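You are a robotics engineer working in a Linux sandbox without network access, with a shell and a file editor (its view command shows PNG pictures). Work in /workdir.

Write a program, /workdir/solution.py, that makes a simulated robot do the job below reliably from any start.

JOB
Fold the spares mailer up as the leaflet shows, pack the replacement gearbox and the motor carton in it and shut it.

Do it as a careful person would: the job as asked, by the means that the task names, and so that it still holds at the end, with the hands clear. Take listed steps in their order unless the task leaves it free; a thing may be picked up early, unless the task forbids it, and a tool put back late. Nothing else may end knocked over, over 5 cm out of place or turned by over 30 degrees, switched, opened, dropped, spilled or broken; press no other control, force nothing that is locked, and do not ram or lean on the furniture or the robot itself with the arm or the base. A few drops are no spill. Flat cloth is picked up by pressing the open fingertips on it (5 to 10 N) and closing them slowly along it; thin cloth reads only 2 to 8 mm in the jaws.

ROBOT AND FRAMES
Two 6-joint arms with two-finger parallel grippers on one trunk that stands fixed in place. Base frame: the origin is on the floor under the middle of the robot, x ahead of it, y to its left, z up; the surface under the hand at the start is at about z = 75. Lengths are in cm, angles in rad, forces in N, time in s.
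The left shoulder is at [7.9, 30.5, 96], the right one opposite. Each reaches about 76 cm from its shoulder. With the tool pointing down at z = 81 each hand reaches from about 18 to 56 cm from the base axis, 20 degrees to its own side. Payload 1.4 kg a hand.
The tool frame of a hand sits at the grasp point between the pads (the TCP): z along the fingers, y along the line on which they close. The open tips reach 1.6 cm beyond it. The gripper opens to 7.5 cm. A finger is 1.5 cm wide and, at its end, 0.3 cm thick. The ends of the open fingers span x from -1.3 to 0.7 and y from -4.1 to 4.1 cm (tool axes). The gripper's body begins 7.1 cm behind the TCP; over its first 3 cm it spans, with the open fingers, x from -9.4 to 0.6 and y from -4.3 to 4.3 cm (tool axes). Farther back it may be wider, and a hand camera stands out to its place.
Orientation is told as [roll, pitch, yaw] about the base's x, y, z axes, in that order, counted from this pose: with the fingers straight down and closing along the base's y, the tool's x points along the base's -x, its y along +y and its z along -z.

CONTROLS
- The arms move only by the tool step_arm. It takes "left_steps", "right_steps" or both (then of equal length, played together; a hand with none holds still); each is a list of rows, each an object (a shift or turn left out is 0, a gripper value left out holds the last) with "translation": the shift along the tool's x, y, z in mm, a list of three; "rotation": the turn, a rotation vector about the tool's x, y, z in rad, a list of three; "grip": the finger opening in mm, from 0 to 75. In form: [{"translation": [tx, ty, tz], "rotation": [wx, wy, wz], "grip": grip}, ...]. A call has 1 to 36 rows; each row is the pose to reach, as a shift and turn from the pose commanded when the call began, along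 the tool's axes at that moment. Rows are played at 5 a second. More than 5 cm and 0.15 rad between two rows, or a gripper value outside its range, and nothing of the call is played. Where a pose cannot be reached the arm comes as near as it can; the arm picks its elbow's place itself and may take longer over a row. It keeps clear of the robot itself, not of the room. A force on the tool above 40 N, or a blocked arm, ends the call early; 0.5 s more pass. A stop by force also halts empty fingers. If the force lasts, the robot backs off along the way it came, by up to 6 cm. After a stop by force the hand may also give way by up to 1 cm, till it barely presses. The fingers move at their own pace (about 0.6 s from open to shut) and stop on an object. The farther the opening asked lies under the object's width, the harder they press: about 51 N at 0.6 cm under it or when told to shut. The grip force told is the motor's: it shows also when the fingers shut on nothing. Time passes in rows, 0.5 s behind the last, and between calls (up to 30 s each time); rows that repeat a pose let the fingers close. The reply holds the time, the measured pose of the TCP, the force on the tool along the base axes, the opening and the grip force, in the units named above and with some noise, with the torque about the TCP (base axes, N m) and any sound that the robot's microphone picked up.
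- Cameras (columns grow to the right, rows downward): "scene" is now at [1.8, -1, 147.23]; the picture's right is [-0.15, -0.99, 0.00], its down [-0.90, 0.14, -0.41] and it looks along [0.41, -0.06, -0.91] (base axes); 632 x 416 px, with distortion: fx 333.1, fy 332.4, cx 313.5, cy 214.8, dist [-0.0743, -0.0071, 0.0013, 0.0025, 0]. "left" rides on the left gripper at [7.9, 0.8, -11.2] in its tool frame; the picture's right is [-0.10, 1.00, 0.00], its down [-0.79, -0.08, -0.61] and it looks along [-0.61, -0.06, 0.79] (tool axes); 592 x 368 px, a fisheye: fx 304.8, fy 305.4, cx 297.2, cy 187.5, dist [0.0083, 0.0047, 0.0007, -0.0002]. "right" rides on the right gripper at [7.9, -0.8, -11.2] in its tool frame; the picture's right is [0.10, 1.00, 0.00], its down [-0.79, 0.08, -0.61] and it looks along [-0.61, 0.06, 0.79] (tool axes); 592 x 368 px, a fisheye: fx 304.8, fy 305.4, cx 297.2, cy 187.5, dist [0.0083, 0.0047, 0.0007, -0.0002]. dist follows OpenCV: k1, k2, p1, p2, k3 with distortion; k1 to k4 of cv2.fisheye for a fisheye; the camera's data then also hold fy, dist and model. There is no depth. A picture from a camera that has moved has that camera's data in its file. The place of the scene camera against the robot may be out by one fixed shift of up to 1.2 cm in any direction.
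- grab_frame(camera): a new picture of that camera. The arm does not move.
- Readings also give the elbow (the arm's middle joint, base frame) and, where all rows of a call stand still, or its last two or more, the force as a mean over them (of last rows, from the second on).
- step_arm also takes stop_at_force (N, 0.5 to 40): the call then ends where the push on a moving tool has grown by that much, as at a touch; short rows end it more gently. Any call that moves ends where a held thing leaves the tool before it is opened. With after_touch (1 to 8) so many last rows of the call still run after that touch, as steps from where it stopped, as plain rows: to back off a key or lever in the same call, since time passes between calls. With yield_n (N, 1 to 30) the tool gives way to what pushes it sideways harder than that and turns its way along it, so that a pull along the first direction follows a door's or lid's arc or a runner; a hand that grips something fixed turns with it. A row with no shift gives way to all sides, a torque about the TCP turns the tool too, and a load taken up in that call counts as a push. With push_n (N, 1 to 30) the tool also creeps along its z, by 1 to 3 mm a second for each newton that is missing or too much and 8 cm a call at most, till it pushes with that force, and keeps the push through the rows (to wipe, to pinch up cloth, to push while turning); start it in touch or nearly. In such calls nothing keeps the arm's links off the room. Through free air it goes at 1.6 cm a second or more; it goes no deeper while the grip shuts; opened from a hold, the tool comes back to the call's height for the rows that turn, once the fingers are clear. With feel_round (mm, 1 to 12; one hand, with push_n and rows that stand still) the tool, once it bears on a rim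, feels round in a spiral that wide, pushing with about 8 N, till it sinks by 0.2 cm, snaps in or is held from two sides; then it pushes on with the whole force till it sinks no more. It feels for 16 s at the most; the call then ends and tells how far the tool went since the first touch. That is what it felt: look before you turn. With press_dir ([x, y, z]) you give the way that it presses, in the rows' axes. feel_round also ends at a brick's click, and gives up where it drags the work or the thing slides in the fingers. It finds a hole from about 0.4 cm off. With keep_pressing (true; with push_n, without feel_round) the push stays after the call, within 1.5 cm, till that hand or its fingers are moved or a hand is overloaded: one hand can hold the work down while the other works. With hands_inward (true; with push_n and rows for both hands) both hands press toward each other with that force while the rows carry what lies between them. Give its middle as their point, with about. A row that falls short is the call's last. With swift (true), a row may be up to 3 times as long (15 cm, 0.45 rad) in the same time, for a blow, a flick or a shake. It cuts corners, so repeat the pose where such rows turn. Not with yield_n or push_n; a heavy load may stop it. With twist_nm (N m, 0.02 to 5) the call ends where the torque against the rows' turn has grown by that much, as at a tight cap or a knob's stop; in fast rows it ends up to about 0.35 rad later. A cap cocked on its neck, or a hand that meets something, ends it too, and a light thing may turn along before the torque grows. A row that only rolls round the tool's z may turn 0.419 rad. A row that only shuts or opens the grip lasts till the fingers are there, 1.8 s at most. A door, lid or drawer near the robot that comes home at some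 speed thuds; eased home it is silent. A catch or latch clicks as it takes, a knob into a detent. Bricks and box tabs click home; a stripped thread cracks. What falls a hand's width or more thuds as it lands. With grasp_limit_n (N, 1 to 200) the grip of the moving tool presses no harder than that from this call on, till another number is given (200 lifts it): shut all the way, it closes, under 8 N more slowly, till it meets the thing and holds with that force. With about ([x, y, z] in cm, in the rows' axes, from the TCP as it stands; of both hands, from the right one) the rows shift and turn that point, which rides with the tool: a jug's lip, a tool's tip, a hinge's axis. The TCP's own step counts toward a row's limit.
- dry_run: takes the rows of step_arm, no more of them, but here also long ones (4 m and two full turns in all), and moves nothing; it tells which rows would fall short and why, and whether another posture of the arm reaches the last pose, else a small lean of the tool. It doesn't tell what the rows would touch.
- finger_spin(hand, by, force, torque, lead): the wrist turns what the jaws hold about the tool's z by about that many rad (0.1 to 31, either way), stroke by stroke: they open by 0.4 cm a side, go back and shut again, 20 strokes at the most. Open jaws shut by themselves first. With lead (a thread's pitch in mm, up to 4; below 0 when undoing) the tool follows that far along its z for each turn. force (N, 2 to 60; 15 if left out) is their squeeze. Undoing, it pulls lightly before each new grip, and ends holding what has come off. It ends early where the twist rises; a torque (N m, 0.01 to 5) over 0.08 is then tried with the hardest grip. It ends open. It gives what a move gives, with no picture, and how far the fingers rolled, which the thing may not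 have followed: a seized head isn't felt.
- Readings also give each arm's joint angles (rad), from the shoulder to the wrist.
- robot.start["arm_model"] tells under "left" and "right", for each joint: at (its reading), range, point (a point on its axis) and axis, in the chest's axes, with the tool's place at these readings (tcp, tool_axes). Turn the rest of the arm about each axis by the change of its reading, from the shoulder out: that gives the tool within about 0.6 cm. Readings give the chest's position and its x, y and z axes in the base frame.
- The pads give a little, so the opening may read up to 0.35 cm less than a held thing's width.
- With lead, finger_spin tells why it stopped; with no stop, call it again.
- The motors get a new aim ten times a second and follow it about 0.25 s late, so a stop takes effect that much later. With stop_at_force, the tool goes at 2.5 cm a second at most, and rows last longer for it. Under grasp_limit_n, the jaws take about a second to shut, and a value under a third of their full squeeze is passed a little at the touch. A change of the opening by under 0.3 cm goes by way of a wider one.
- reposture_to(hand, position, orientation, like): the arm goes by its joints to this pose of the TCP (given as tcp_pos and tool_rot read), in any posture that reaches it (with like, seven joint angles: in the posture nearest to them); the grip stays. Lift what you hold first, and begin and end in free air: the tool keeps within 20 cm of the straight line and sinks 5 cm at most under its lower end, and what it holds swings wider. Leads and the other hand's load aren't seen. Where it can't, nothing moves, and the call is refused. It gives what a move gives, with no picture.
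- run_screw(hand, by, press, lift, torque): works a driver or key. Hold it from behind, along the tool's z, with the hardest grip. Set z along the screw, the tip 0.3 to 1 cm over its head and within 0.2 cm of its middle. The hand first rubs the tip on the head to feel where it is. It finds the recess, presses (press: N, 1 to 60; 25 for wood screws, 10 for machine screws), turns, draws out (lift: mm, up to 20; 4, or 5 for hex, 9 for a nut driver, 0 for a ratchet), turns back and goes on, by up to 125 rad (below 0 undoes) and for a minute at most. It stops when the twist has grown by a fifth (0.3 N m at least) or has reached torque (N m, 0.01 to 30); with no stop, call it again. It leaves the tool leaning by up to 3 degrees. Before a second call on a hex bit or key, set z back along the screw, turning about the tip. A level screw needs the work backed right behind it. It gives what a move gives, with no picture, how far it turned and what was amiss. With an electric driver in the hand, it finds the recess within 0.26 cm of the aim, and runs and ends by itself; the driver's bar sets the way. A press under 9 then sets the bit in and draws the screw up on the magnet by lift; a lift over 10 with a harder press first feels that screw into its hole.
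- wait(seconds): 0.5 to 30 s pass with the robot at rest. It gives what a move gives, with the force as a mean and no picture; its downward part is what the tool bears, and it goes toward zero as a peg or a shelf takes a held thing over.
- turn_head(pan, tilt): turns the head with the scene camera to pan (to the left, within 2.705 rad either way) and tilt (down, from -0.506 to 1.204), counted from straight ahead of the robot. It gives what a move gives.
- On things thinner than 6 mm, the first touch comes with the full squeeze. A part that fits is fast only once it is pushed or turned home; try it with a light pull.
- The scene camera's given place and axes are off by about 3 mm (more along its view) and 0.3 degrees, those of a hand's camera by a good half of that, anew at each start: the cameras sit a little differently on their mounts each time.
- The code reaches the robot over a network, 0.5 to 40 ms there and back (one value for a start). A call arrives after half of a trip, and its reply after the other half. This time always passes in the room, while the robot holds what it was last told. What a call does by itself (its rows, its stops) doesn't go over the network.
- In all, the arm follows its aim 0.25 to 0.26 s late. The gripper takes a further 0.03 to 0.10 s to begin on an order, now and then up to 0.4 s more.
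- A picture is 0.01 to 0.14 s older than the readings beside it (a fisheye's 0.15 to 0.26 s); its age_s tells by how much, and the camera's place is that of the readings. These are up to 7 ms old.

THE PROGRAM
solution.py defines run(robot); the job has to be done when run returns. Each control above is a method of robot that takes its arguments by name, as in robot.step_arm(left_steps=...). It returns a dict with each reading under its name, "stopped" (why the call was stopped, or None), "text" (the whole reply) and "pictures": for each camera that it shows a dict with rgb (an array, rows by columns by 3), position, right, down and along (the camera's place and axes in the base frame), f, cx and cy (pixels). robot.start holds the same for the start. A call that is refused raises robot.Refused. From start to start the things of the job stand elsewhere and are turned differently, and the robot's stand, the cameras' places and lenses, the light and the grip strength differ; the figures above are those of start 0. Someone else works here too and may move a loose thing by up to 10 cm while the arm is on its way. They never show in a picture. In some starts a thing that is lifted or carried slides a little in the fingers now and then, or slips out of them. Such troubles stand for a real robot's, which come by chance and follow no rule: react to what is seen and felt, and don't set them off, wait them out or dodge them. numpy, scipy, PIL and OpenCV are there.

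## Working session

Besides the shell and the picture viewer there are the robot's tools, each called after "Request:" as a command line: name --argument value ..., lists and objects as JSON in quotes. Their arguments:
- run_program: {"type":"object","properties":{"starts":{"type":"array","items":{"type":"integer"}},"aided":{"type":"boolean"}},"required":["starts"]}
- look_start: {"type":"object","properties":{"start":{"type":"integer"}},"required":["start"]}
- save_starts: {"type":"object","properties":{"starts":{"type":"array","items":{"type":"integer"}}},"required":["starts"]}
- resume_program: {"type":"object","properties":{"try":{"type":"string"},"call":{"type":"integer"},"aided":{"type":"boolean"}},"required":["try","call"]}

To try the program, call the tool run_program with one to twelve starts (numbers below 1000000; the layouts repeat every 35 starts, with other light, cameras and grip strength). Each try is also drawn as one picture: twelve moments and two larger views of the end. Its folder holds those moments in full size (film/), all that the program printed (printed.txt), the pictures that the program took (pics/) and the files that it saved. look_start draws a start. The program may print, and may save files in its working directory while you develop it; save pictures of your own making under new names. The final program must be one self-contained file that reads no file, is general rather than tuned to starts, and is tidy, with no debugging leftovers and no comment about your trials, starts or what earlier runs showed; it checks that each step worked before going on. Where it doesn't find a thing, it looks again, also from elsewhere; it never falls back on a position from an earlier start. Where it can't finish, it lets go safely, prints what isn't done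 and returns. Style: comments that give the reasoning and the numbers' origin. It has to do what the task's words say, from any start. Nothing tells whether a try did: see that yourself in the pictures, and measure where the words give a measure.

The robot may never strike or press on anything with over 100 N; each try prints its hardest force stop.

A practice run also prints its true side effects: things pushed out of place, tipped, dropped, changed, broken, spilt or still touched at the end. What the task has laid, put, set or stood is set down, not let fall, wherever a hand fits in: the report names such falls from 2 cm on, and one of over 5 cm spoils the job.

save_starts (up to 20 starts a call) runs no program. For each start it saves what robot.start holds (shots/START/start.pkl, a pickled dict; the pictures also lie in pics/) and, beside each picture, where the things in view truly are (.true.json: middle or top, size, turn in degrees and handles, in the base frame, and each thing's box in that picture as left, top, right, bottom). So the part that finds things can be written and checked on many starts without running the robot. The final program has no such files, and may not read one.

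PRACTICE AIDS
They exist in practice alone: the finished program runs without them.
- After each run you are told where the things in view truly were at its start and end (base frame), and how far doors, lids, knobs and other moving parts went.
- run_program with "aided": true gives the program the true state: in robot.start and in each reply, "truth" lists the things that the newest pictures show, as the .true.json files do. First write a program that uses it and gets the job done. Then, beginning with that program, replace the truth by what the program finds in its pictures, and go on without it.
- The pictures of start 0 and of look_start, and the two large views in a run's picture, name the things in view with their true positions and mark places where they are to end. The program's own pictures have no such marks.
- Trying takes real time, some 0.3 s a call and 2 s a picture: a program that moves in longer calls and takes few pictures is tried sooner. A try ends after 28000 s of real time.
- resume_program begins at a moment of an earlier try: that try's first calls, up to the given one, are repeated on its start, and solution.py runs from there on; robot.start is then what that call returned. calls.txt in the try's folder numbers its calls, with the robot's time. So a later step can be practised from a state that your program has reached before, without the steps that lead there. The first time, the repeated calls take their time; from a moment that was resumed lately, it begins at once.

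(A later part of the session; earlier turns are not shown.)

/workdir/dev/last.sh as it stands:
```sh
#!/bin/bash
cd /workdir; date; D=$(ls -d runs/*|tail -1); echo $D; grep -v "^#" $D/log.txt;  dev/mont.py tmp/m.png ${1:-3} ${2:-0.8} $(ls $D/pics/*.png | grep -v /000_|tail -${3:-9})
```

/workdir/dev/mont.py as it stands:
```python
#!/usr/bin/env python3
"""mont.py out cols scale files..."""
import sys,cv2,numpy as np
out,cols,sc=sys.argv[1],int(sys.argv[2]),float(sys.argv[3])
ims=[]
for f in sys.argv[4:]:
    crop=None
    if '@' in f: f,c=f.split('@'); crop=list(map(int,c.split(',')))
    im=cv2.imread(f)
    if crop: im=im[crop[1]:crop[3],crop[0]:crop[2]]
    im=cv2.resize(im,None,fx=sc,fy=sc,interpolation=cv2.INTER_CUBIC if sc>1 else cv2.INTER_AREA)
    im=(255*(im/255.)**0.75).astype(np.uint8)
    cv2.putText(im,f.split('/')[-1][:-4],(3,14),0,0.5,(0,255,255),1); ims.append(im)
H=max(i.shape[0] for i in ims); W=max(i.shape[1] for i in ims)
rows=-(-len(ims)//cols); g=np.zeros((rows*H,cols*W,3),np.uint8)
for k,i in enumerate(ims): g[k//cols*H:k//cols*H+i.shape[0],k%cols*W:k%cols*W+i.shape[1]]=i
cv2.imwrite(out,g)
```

```bash
cd /workdir && dev/last.sh >/dev/null; cat $(ls -d runs/*|tail -1)/log.txt
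```

```text
26.7 butt: L[0.  0.2 0.4]F[ -3.8  -0.2 -15.9] R[24.5  0.  -0.1]F[-6.4  0.  -3.6] | M[37.4, 1.7, 75.1] -173.0 tilt0 
#28.2   lift: L[0.  0.2 0.4]F[ -3.8  -0.2 -15.9] R[24.  -0.   4.3]F[-6.1  0.4  2.2] | M[37.4, 1.7, 75.1] -173.0 tilt0 B=6 LID=7 T=2
#29.6   lift: L[0.  0.2 0.4]F[ -3.8  -0.2 -15.9] R[22.4 -0.1  8.4]F[-6.2  0.5  0.4] | M[37.4, 1.7, 75.1] -173.0 tilt0 B=12 LID=15 T=6
#30.9   lift: L[0.  0.2 0.4]F[ -3.7  -0.3 -15.9] R[19.6 -0.1 11.7]F[-5.   0.1 -1.1] | M[37.4, 1.7, 75.1] -173.0 tilt0 B=10 LID=36 T=7
30.9 lift: L[0.  0.2 0.4]F[ -3.7  -0.3 -15.9] R[19.6 -0.1 11.7]F[-5.   0.1 -1.1] | M[37.4, 1.7, 75.1] -173.0 tilt0 B=10 LID=36 T=7
33.1 let go: L[0.2 0.1 0.3]F[ -0.7  -0.3 -16.2] R[26.3 -0.2  3.1]F[-0.1  0.1 -0.5] | M[37.4, 1.7, 75.1] -173.0 tilt0 LID=14
37.2 tilt: L[12.9  2.7  3.1]F[0.5 0.3 0.6] R[12.2  2.5  0.3]F[-0.9 -0.1 -4.6] | M[37.4, 1.4, 77.0] -173.0 tilt10 LID=10
38.7 under: L[9.2 2.7 0.6]F[-1.5 -0.2 -1.2] R[12.2  2.5  0.4]F[-0.8 -0.1 -4.6] | M[37.4, 1.4, 77.0] -173.0 tilt10 LID=10
41.9 pin: L[9.4 2.6 0.5]F[-2.2 -0.  -1. ] R[2.2 2.8 0.1]F[ -1.2  -0.3 -15.1] | M[37.4, 1.5, 75.5] -174.0 tilt5 F=9 B=5 LID=10
#41.9   crank 6 4.8 -0.8: L[9.4 2.6 0.5]F[-2.2 -0.  -1. ] R[2.2 2.8 0.1]F[ -1.2  -0.3 -15.1] | M[37.4, 1.5, 75.5] -174.0 tilt5 F=9 B=5 LID=10
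#42.8   crank 9 5.0 4.0: L[9.6 2.7 0.8]F[0.1 0.9 4. ] R[2.2 2.8 0.1]F[ -1.2  -0.3 -15.1] | M[37.4, 1.5, 75.4] -174.0 tilt3 F=12 B=3 LID=11
#43.7   crank 19 5.0 4.9: L[9.4 2.7 1.7]F[-3.2  0.1  4. ] R[2.2 2.8 0.2]F[ -1.4  -0.4 -15.6] | M[37.4, 1.4, 75.6] -174.0 tilt5 F=15 B=5 LID=11
#44.7   crank 33 5.0 4.8: L[8.8 2.6 2.7]F[-6.6 -0.6  1.5] R[2.2 2.8 0.2]F[ -1.4  -0.4 -15.6] | M[37.4, 1.4, 75.5] -174.0 tilt5 F=28 B=5 LID=11
#45.6   crank 58 4.7 3.8: L[7.1 2.5 4. ]F[-3.5  0.   1.5] R[2.3 2.8 0. ]F[ -1.3  -0.4 -14.9] | M[37.5, 1.3, 75.3] -174.0 tilt2 F=54 B=2 LID=11
#46.6   crank 66 4.1 4.8: L[6.3 2.6 3.7]F[-5.1  0.2  0.3] R[ 2.3  2.8 -0. ]F[ -1.5  -0.4 -15.1] | M[37.5, 1.3, 75.1] -174.0 tilt0 F=63 LID=11
#47.6   crank 76 4.0 5.9: L[5.6 2.6 3.9]F[-6.4 -0.2 -1.2] R[ 2.3  2.8 -0. ]F[ -1.5  -0.4 -15.1] | M[37.5, 1.3, 75.1] -174.0 tilt0 F=74 LID=11
#48.5   crank 92 4.2 6.3: L[4.5 2.6 4.2]F[-6.2 -0.1 -2.2] R[ 2.3  2.8 -0. ]F[ -1.5  -0.4 -15.1] | M[37.5, 1.3, 75.1] -174.0 tilt0 F=91 LID=11
#49.5   crank 110 4.1 7.0: L[3.3 2.7 3.9]F[-6.  -0.1 -3.9] R[ 2.3  2.8 -0. ]F[ -1.5  -0.4 -15.1] | M[37.5, 1.3, 75.1] -174.0 tilt0 F=110 LID=11
#50.4   crank 128 4.2 7.4: L[2.1 2.8 3.3]F[-4.8 -0.1 -5.8] R[ 2.3  2.8 -0. ]F[ -1.5  -0.4 -15.1] | M[37.5, 1.3, 75.1] -174.0 tilt0 F=130 LID=11
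#51.4   crank 135 4.1 11.6: L[1.7 2.8 2.9]F[-6.4 -0.7 -9.9] R[ 2.3  2.8 -0. ]F[ -1.3  -0.3 -14.8] | M[37.5, 1.3, 75.1] -174.0 tilt0 F=137 LID=11 lfe=-4 rfe=-4
51.4 140: L[1.7 2.8 2.9]F[-6.4 -0.7 -9.9] R[ 2.3  2.8 -0. ]F[ -1.3  -0.3 -14.8] | M[37.5, 1.3, 75.1] -174.0 tilt0 F=137 LID=11 lfe=-4 rfe=-4
57.1 under: L[10.9  2.8  8.9]F[1.  0.1 1.4] R[22.1  0.2  0.9]F[-0.4 -0.9  0. ] | M[37.5, 2.1, 75.2] -175.0 tilt0 F=69 LID=11
60.3 pin: L[1.1 0.2 0.2]F[ -2.2  -0.3 -17.1] R[22.6 -0.4  0.9]F[-0.6 -0.9 -0.1] | M[37.5, 2.1, 75.1] -175.0 tilt0 F=69 LID=11
#60.3   crank 3 18.0 -0.1: L[1.1 0.2 0.2]F[ -2.2  -0.3 -17.1] R[22.6 -0.4  0.9]F[-0.6 -0.9 -0.1] | M[37.5, 2.1, 75.1] -175.0 tilt0 F=69 LID=11
#61.3   crank 16 17.8 1.1: L[1.  0.3 0.2]F[ -2.1  -0.3 -17. ] R[21.7 -0.   5. ]F[0.7 0.3 1.4] | M[37.5, 2.1, 75.1] -175.0 tilt0 F=69 B=5 LID=20
#62.2   crank 31 17.4 1.1: L[1.  0.3 0.2]F[ -2.   -0.3 -17. ] R[19.6 -0.2  9. ]F[0.2 0.5 1.4] | M[37.5, 2.1, 75.1] -175.0 tilt0 F=69 B=12 LID=29 T=3
#63.1   crank 45 17.4 1.5: L[1.  0.3 0.2]F[ -2.   -0.3 -17. ] R[16.9 -0.1 12.3]F[-0.7  0.   1.4] | M[37.5, 2.1, 75.1] -175.0 tilt0 F=69 B=21 LID=34 T=3
#64.1   crank 60 17.5 1.4: L[1.  0.3 0.2]F[ -2.   -0.3 -17. ] R[13.4 -0.1 15.1]F[-1.2 -0.1  0.9] | M[37.5, 2.1, 75.1] -175.0 tilt0 F=69 B=35 LID=36 T=3
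#65.0   crank 75 17.4 0.7: L[1.  0.3 0.2]F[ -2.   -0.3 -17. ] R[ 9.2 -0.  16.8]F[-0.6  0.2  0.5] | M[37.5, 2.1, 75.1] -175.0 tilt0 F=69 B=50 LID=36 T=3
#65.9   crank 90 17.5 0.7: L[1.  0.3 0.2]F[ -2.   -0.3 -17. ] R[ 4.8 -0.1 17.5]F[-0.7  0.2 -0.3] | M[37.5, 2.1, 75.1] -175.0 tilt0 F=69 B=64 LID=36 T=3
#66.9   crank 104 17.6 1.5: L[1.  0.3 0.2]F[ -2.   -0.3 -17. ] R[ 0.4 -0.  17.1]F[-1.3  0.  -0.8] | M[37.5, 2.1, 75.1] -175.0 tilt0 F=69 B=80 LID=34 T=3
#67.8   crank 118 17.8 1.0: L[1.  0.3 0.2]F[ -2.   -0.4 -17.1] R[-3.8 -0.  15.6]F[-0.7  0.2 -0.8] | M[37.5, 2.1, 75.1] -175.0 tilt0 F=69 B=95 LID=33 T=3
67.8 118: L[1.  0.3 0.2]F[ -2.   -0.4 -17.1] R[-3.8 -0.  15.6]F[-0.7  0.2 -0.8] | M[37.5, 2.1, 75.1] -175.0 tilt0 F=69 B=95 LID=33 T=3
71.2 back: L[1.  0.3 0.2]F[ -1.7  -0.3 -16.7] R[11.  -0.2  4.5]F[-1.5 -0.3 -0.8] | M[37.5, 2.1, 75.1] -175.0 tilt0 F=69 B=42 LID=16 T=2
74.3 stop: L[5.3 0.2 0.8]F[-2.1 -0.2 -1.8] R[11.  -0.2  4.5]F[-2.2 -0.4 -1.1] | M[37.5, 2.0, 75.1] -175.0 tilt0 F=67 B=42 LID=16
#74.3   crank 35 7.8 0.4: L[5.3 0.2 0.8]F[-2.1 -0.2 -1.8] R[11.  -0.2  4.5]F[-2.2 -0.4 -1.1] | M[37.5, 2.0, 75.1] -175.0 tilt0 F=67 B=42 LID=16
#75.3   crank 54 7.6 0.8: L[5.4 0.2 0.8]F[-2.5 -0.2 -2.1] R[ 9.1 -0.1  6.2]F[-1.2 -0.1 -0.4] | M[37.6, 2.1, 75.5] -174.0 tilt4 F=67 B=45 LID=16
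#76.2   crank 73 7.3 1.5: L[5.4 0.1 0.8]F[-2.5 -0.  -1.8] R[6.8 0.1 6.9]F[-1.8 -0.2 -0.8] | M[37.6, 2.1, 75.8] -174.0 tilt8 F=68 B=60 LID=16
#77.2   crank 91 6.8 1.8: L[5.4 0.1 0.8]F[-2.5 -0.  -1.8] R[4.5 0.1 6.8]F[-1.8 -0.1 -1. ] | M[37.6, 2.2, 75.5] -174.0 tilt5 F=68 B=86 LID=16
#78.3   crank 107 6.2 3.6: L[5.4 0.1 0.7]F[-2.5  0.  -1.7] R[2.8 0.1 6. ]F[-3.  -0.4 -2.5] | M[37.6, 2.3, 75.2] -174.0 tilt1 F=68 B=105 LID=16
#79.4   crank 127 6.3 3.3: L[5.4 0.1 0.7]F[-2.5  0.  -1.7] R[0.9 0.1 5. ]F[-1.8  0.1 -3. ] | M[37.6, 2.3, 75.1] -175.0 tilt0 F=68 B=125 LID=16
#80.4   crank 138 6.3 5.2: L[5.4 0.1 0.7]F[-2.5  0.  -1.7] R[-0.   0.1  4.2]F[-1.9 -0.2 -5.3] | M[37.6, 2.3, 75.1] -175.0 tilt0 F=68 B=136 LID=12
#81.3   crank 138 6.3 6.7: L[5.4 0.1 0.7]F[-2.5  0.  -1.7] R[-0.1  0.1  4.2]F[-2.8 -0.4 -6.5] | M[37.6, 2.3, 75.1] -175.0 tilt0 F=68 B=137 LID=11 lbe=-3 rbe=-3
#82.2   crank 140 6.4 7.9: L[5.4 0.1 0.7]F[-2.5  0.  -1.7] R[-0.2  0.2  4.1]F[-3.6 -0.2 -7.3] | M[37.6, 2.3, 75.1] -175.0 tilt0 F=68 B=138 LID=9 lbe=-4 rbe=-4
82.2 140: L[5.4 0.1 0.7]F[-2.5  0.  -1.7] R[-0.2  0.2  4.1]F[-3.6 -0.2 -7.3] | M[37.6, 2.3, 75.1] -175.0 tilt0 F=68 B=138 LID=9 lbe=-4 rbe=-4
85.6 off: L[24.   0.3 11.8]F[ 0.5 -0.3  0.9] R[19.8  4.2  8. ]F[1.5 0.5 0.9] | M[37.6, 2.3, 75.2] -175.0 tilt0 F=68 B=73 LID=13
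90.9 pinch: L[23.8  0.4 11.9]F[ 0.6 -0.3  1.1] R[-5.4  2.5  4.4]F[-0.9 -0.6 -2.7] | M[37.6, 2.2, 75.2] -175.0 tilt0 F=83 B=71 LID=13
94.2 turned: L[23.8  0.3 11.9]F[ 0.5 -0.2  0.9] R[4.1 1.4 4.5]F[-0.3 -0.8 -3. ] | M[41.5, 0.5, 75.2] -90.0 tilt1 F=84 B=70 LID=13
102.8 pin: L[5.6 0.6 0.3]F[ -1.   -1.4 -20.5] R[17.  -7.6  3.2]F[-0.4  0.1 -0.4] | M[41.7, 0.5, 75.1] -90.0 tilt0 F=69 B=70 LID=13
#104.1   crank -2 3.6 0.6: L[5.6 0.7 0.2]F[ -0.9  -1.4 -20.4] R[12.1 -5.3  2.2]F[-0.9  0.6 -0.3] | M[41.7, 0.5, 75.1] -90.0 tilt0 F=69 B=76 LID=13 rbe=18
#105.1   crank 19 3.4 0.7: L[5.7 0.7 0.2]F[ -0.9  -1.4 -20.4] R[11.7 -4.   2.3]F[-1.4  0.2 -0.5] | M[41.7, 0.5, 75.1] -90.0 tilt0 F=69 B=80 LID=13 rbe=34
#106.0   crank 40 3.0 1.2: L[5.7 0.7 0.2]F[ -0.9  -1.4 -20.4] R[10.8 -3.2  2.3]F[-1.4  0.3 -0.4] | M[41.7, 0.5, 75.1] -90.0 tilt0 F=69 B=80 LID=13 rbe=52
#107.0   crank 67 3.0 0.8: L[5.7 0.7 0.2]F[ -0.9  -1.4 -20.4] R[ 9.7 -2.3  2.2]F[-0.8  0.2 -0.1] | M[41.7, 0.5, 75.1] -90.0 tilt0 F=69 B=80 LID=13 rbe=76
#107.9   crank 93 3.1 1.2: L[5.7 0.7 0.2]F[ -0.9  -1.4 -20.4] R[ 8.3 -2.   2. ]F[-1.1 -0.5  0.2] | M[41.7, 0.5, 75.1] -90.0 tilt0 F=69 B=74 LID=13 rbe=98
#108.8   crank 120 3.1 0.7: L[5.7 0.7 0.2]F[ -0.9  -1.4 -20.4] R[ 7.  -2.5  2. ]F[-0.6 -0.4 -0. ] | M[41.7, 0.5, 75.1] -90.0 tilt0 F=69 B=72 LID=13 rbe=120
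#109.8   crank 133 3.0 2.6: L[5.7 0.7 0.2]F[ -0.9  -1.4 -20.4] R[ 6.5 -2.9  2. ]F[-1.9 -1.7 -1.9] | M[41.7, 0.5, 75.1] -90.0 tilt0 F=69 B=68 LID=13 rbe=133
110.7 ear: L[5.7 0.7 0.2]F[ -0.9  -1.4 -20.4] R[ 6.2 -3.7  2.6]F[-1.4 -1.2 -0.3] | M[41.7, 0.5, 75.1] -90.0 tilt0 F=69 B=57 LID=13 rbe=138
112.9 out: L[5.7 0.7 0.2]F[ -0.9  -1.4 -20.5] R[15.2 -2.   2.3]F[0.8 0.7 0.8] | M[41.7, 0.5, 75.1] -90.0 tilt0 F=69 B=60 LID=13 rbe=71
#114.6   crank 5 3.2 2.7: L[5.6 0.6 0.3]F[ -0.9  -1.5 -20.5] R[11.7  4.8  2.1]F[-1.8 -2.6 -3.5] | M[41.7, 0.5, 75.1] -90.0 tilt0 F=80 B=60 LID=13 rfe=12 rbe=71
#115.5   crank 45 3.0 1.3: L[5.7 0.7 0.2]F[ -0.9  -1.5 -20.5] R[10.6  3.   2.6]F[-0.9 -0.8  0.4] | M[41.7, 0.5, 75.1] -90.0 tilt0 F=81 B=60 LID=13 rfe=49 rbe=71
#116.7   crank 78 2.8 1.9: L[5.7 0.7 0.2]F[ -0.9  -1.5 -20.5] R[9.1 2.4 2.3]F[-1.8 -0.7 -1.4] | M[41.7, 0.5, 75.1] -90.0 tilt0 F=80 B=60 LID=13 rfe=78 rbe=71
#117.8   crank 110 2.7 2.2: L[5.7 0.7 0.2]F[ -0.9  -1.5 -20.5] R[7.6 2.6 2.2]F[-2.2  0.5 -1.1] | M[41.7, 0.5, 75.1] -90.0 tilt0 F=71 B=60 LID=13 rfe=116 rbe=71
#119.3   crank 145 2.6 1.9: L[5.7 0.7 0.2]F[ -0.9  -1.5 -20.5] R[6.4 3.6 2.2]F[-1.   1.6 -0.4] | M[41.7, 0.5, 75.1] -90.0 tilt0 F=56 B=60 LID=13 rfe=144 rbe=71
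119.3 ear: L[5.7 0.7 0.2]F[ -0.9  -1.5 -20.5] R[6.4 3.6 2.2]F[-1.   1.6 -0.4] | M[41.7, 0.5, 75.1] -90.0 tilt0 F=56 B=60 LID=13 rfe=144 rbe=71
122.1 out: L[5.7 0.7 0.2]F[ -0.9  -1.4 -20.4] R[15.   2.   2.3]F[2.2 2.2 3. ] | M[41.7, 0.5, 75.1] -90.0 tilt0 F=56 B=60 LID=13 rfe=73 rbe=71
127.3 butt: L[5.3 0.9 0.4]F[ -3.6  -1.7 -20.5] R[20.8  2.1 -0.1]F[-6.6 -0.1 -3.4] | M[41.7, 0.5, 75.1] -90.0 tilt0 F=56 B=60 LID=13 rfe=73 rbe=71
#128.2   lift: L[5.3 0.9 0.3]F[ -3.7  -1.7 -20.4] R[20.7  2.1  1.1]F[-6.6  0.2  2.5] | M[41.7, 0.5, 75.1] -90.0 tilt0 F=56 B=60 LID=13 rfe=73 rbe=71 rt=6 ri=6
#129.1   lift: L[5.3 0.9 0.3]F[ -3.7  -1.7 -20.4] R[20.3  2.   2.4]F[-6.7  0.1  0.1] | M[41.7, 0.5, 75.1] -90.0 tilt0 F=56 B=60 LID=13 rfe=73 rbe=71 rt=12 ri=12
#129.8   lift: L[5.3 0.9 0.3]F[ -3.7  -1.7 -20.4] R[19.9  2.1  3.2]F[-6.7  0.3 -0.1] | M[41.7, 0.5, 75.1] -90.0 tilt0 F=56 B=60 LID=13 rfe=73 rbe=71 rt=15 ri=18
#130.5   lift: L[5.3 0.9 0.3]F[ -3.7  -1.7 -20.5] R[19.3  2.   3.9]F[-6.5  0.2 -1.2] | M[41.7, 0.5, 75.1] -90.0 tilt0 F=56 B=60 LID=13 rfe=73 rbe=71 rt=15 ri=28
#131.3   lift: L[5.3 0.9 0.3]F[ -3.7  -1.7 -20.5] R[19.   2.   4.2]F[-6.4  0.4 -1.1] | M[41.7, 0.5, 75.1] -90.0 tilt0 F=56 B=60 LID=13 rfe=73 rbe=71 rt=15 ri=33
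#132.0   lift: L[5.3 0.9 0.3]F[ -3.7  -1.7 -20.5] R[19.   2.   4.2]F[-6.4  0.4 -1.1] | M[41.7, 0.5, 75.1] -90.0 tilt0 F=56 B=60 LID=13 rfe=73 rbe=71 rt=15 ri=33
#132.8   lift: L[5.3 0.9 0.3]F[ -3.7  -1.7 -20.5] R[19.   2.   4.2]F[-6.4  0.4 -1.1] | M[41.7, 0.5, 75.1] -90.0 tilt0 F=56 B=60 LID=13 rfe=73 rbe=71 rt=15 ri=33
132.8 lift: L[5.3 0.9 0.3]F[ -3.7  -1.7 -20.5] R[19.   2.   4.2]F[-6.4  0.4 -1.1] | M[41.7, 0.5, 75.1] -90.0 tilt0 F=56 B=60 LID=13 rfe=73 rbe=71 rt=15 ri=33
134.5 let go: L[5.6 0.9 0.3]F[ -0.7  -1.8 -20.8] R[22.6  2.2  2.8]F[-0.1 -0.2  0.6] | M[41.7, 0.5, 75.1] -90.0 tilt0 F=56 B=60 LID=13 rfe=73 rbe=71 rt=3 ri=14
136.8 under: L[5.6 1.  0.2]F[ -0.6  -1.6 -20.5] R[20.1  0.2  0.4]F[-0.4 -0.2 -0.1] | M[41.7, 0.5, 75.1] -90.0 tilt0 F=56 B=60 LID=13 rfe=73 rbe=71 rt=4 ri=15
#136.8   crank 4 5.1 -0.1: L[5.6 1.  0.2]F[ -0.6  -1.6 -20.5] R[20.1  0.2  0.4]F[-0.4 -0.2 -0.1] | M[41.7, 0.5, 75.1] -90.0 tilt0 F=56 B=60 LID=13 rfe=73 rbe=71 rt=4 ri=15
#137.8   crank 18 5.0 0.5: L[5.6 0.9 0.2]F[ -0.7  -1.6 -20.6] R[19.8  0.   1.6]F[-0.2  0.2  0.5] | M[41.7, 0.5, 75.1] -90.0 tilt0 F=56 B=60 LID=13 rfe=73 rbe=71 ro=3 rt=6 ri=18
#138.7   crank 35 5.0 0.4: L[5.6 0.9 0.2]F[ -0.7  -1.6 -20.6] R[19.1 -0.1  2.8]F[-0.9  0.2 -0.1] | M[41.7, 0.5, 75.1] -90.0 tilt0 F=56 B=60 LID=13 rfe=73 rbe=71 ro=5 rt=9 ri=24
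#139.7   crank 49 5.0 1.0: L[5.6 1.  0.2]F[ -0.6  -1.6 -20.5] R[18.3 -0.2  3.8]F[-2.2 -0.6 -1.1] | M[41.7, 0.5, 75.1] -90.0 tilt0 F=56 B=60 LID=13 rfe=73 rbe=71 ro=7 rt=14 ri=30
#140.6   crank 68 4.9 1.4: L[5.6 1.  0.2]F[ -0.7  -1.6 -20.6] R[16.8 -0.2  4.5]F[-1.7 -0.2 -0.7] | M[41.7, 0.5, 75.1] -90.0 tilt0 F=56 B=60 LID=13 rfe=73 rbe=71 ro=8 rt=17 ri=42
#141.5   crank 80 4.6 2.4: L[5.6 1.  0.2]F[ -0.6  -1.6 -20.5] R[15.8 -0.1  4.5]F[-2.5 -0.3 -0.3] | M[41.7, 0.5, 75.1] -90.0 tilt0 F=56 B=60 LID=13 rfe=73 rbe=71 ro=12 rt=17 ri=48
#142.5   crank 93 4.4 2.7: L[5.6 1.  0.2]F[ -0.7  -1.6 -20.6] R[14.8 -0.1  4.4]F[-2.7  0.6  0.3] | M[41.7, 0.5, 75.1] -90.0 tilt0 F=56 B=60 LID=13 rfe=73 rbe=71 ro=13 rt=19 ri=68
#143.4   crank 111 4.5 3.0: L[5.7 1.  0.2]F[ -0.6  -1.6 -20.5] R[13.4  0.2  4.2]F[-2.5 -0.1 -2. ] | M[41.7, 0.5, 75.1] -90.0 tilt0 F=56 B=60 LID=13 rfe=73 rbe=71 ro=7 rt=18 ri=101
#144.3   crank 130 4.3 2.8: L[5.6 1.  0.2]F[ -0.6  -1.6 -20.5] R[12.2  0.4  3.3]F[-1.9  0.  -2.1] | M[41.7, 0.5, 75.1] -90.0 tilt0 F=56 B=60 LID=13 rfe=73 rbe=71 ro=5 rt=16 ri=126
#145.4   crank 150 3.9 3.2: L[5.6 1.  0.2]F[ -0.6  -1.6 -20.5] R[11.6  0.5  1.9]F[-1.6 -0.2 -2.8] | M[41.7, 0.5, 75.1] -90.0 tilt0 F=56 B=60 LID=13 rfe=73 rbe=71 rt=15 ri=147
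#146.3   crank 161 3.8 4.8: L[5.6 1.  0.2]F[ -0.7  -1.6 -20.6] R[11.4  0.5  1.2]F[-1.2 -1.1 -4.7] | M[41.7, 0.5, 75.1] -90.0 tilt0 F=56 B=60 LID=13 rfe=73 rbe=71 rt=18 ri=154
146.3 curl: L[5.6 1.  0.2]F[ -0.7  -1.6 -20.6] R[11.4  0.5  1.2]F[-1.2 -1.1 -4.7] | M[41.7, 0.5, 75.1] -90.0 tilt0 F=56 B=60 LID=13 rfe=73 rbe=71 rt=18 ri=154
149.5 around: L[5.6 0.9 0.2]F[ -0.7  -1.6 -20.6] R[15.1  0.2  4. ]F[ 0.2 -0.1 -0.5] | M[41.7, 0.5, 75.1] -90.0 tilt0 F=56 B=60 LID=13 rfe=73 rbe=71 rt=6 ri=80
152.5 raise: L[5.5 1.  0.3]F[ -0.8  -1.9 -21. ] R[11.8  0.6  8.8]F[-0.9 -0.4  2. ] | M[41.6, 0.4, 75.2] -91.0 tilt1 F=56 B=60 LID=13 rfe=73 rbe=71 ro=48 rt=6 ri=53
156.3 astride: L[5.6 1.  0.2]F[ -0.6  -1.7 -20.5] R[11.8  0.4  4.1]F[-1.8 -1.1 -1. ] | M[41.6, 0.5, 75.1] -91.0 tilt0 F=56 B=60 LID=13 rfe=73 rbe=71 ro=20 rt=6 ri=69
158.4 up: L[5.6 1.  0.2]F[ -0.6  -1.7 -20.5] R[7.9 0.6 6.1]F[-8.5 -1.3 -1.4] | M[41.6, 0.5, 75.1] -91.0 tilt0 F=56 B=60 LID=13 rfe=73 rbe=72 ro=61 rt=4 ri=72
160.0 in: L[5.8 1.  0.2]F[ -1.1  -1.8 -21.1] R[7.6 0.4 4.4]F[-2.2  2.4  3.2] | M[41.6, 0.7, 75.1] -91.0 tilt0 F=56 B=60 LID=13 rfe=73 rbe=71 ro=58 rt=-6 ri=113
161.3 in: L[5.8 0.9 0.2]F[ -1.1  -1.8 -21.1] R[7.  0.3 3.5]F[-0.8  0.9  1.7] | M[41.6, 0.7, 75.1] -91.0 tilt0 F=56 B=60 LID=13 rfe=78 rbe=79 ro=71 ri=116
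163.1 squeeze: L[5.7 0.9 0.2]F[ -1.1  -1.7 -21. ] R[7.4 0.1 3.2]F[1.4 0.7 1.5] | M[41.7, 0.7, 75.2] -90.0 tilt0 F=56 B=60 LID=13 rfe=79 rbe=79 ro=72 ri=120
164.4 off: L[5.  1.6 1. ]F[ -2.4  -5.1 -27.1] R[8.  2.  6.7]F[ 4.6  9.6 16. ] | M[40.6, -0.3, 77.0] -95.0 tilt9 F=57 B=60 LID=13 rfe=73 rbe=74 lo=3 ro=64 lt=6 ri=118
```

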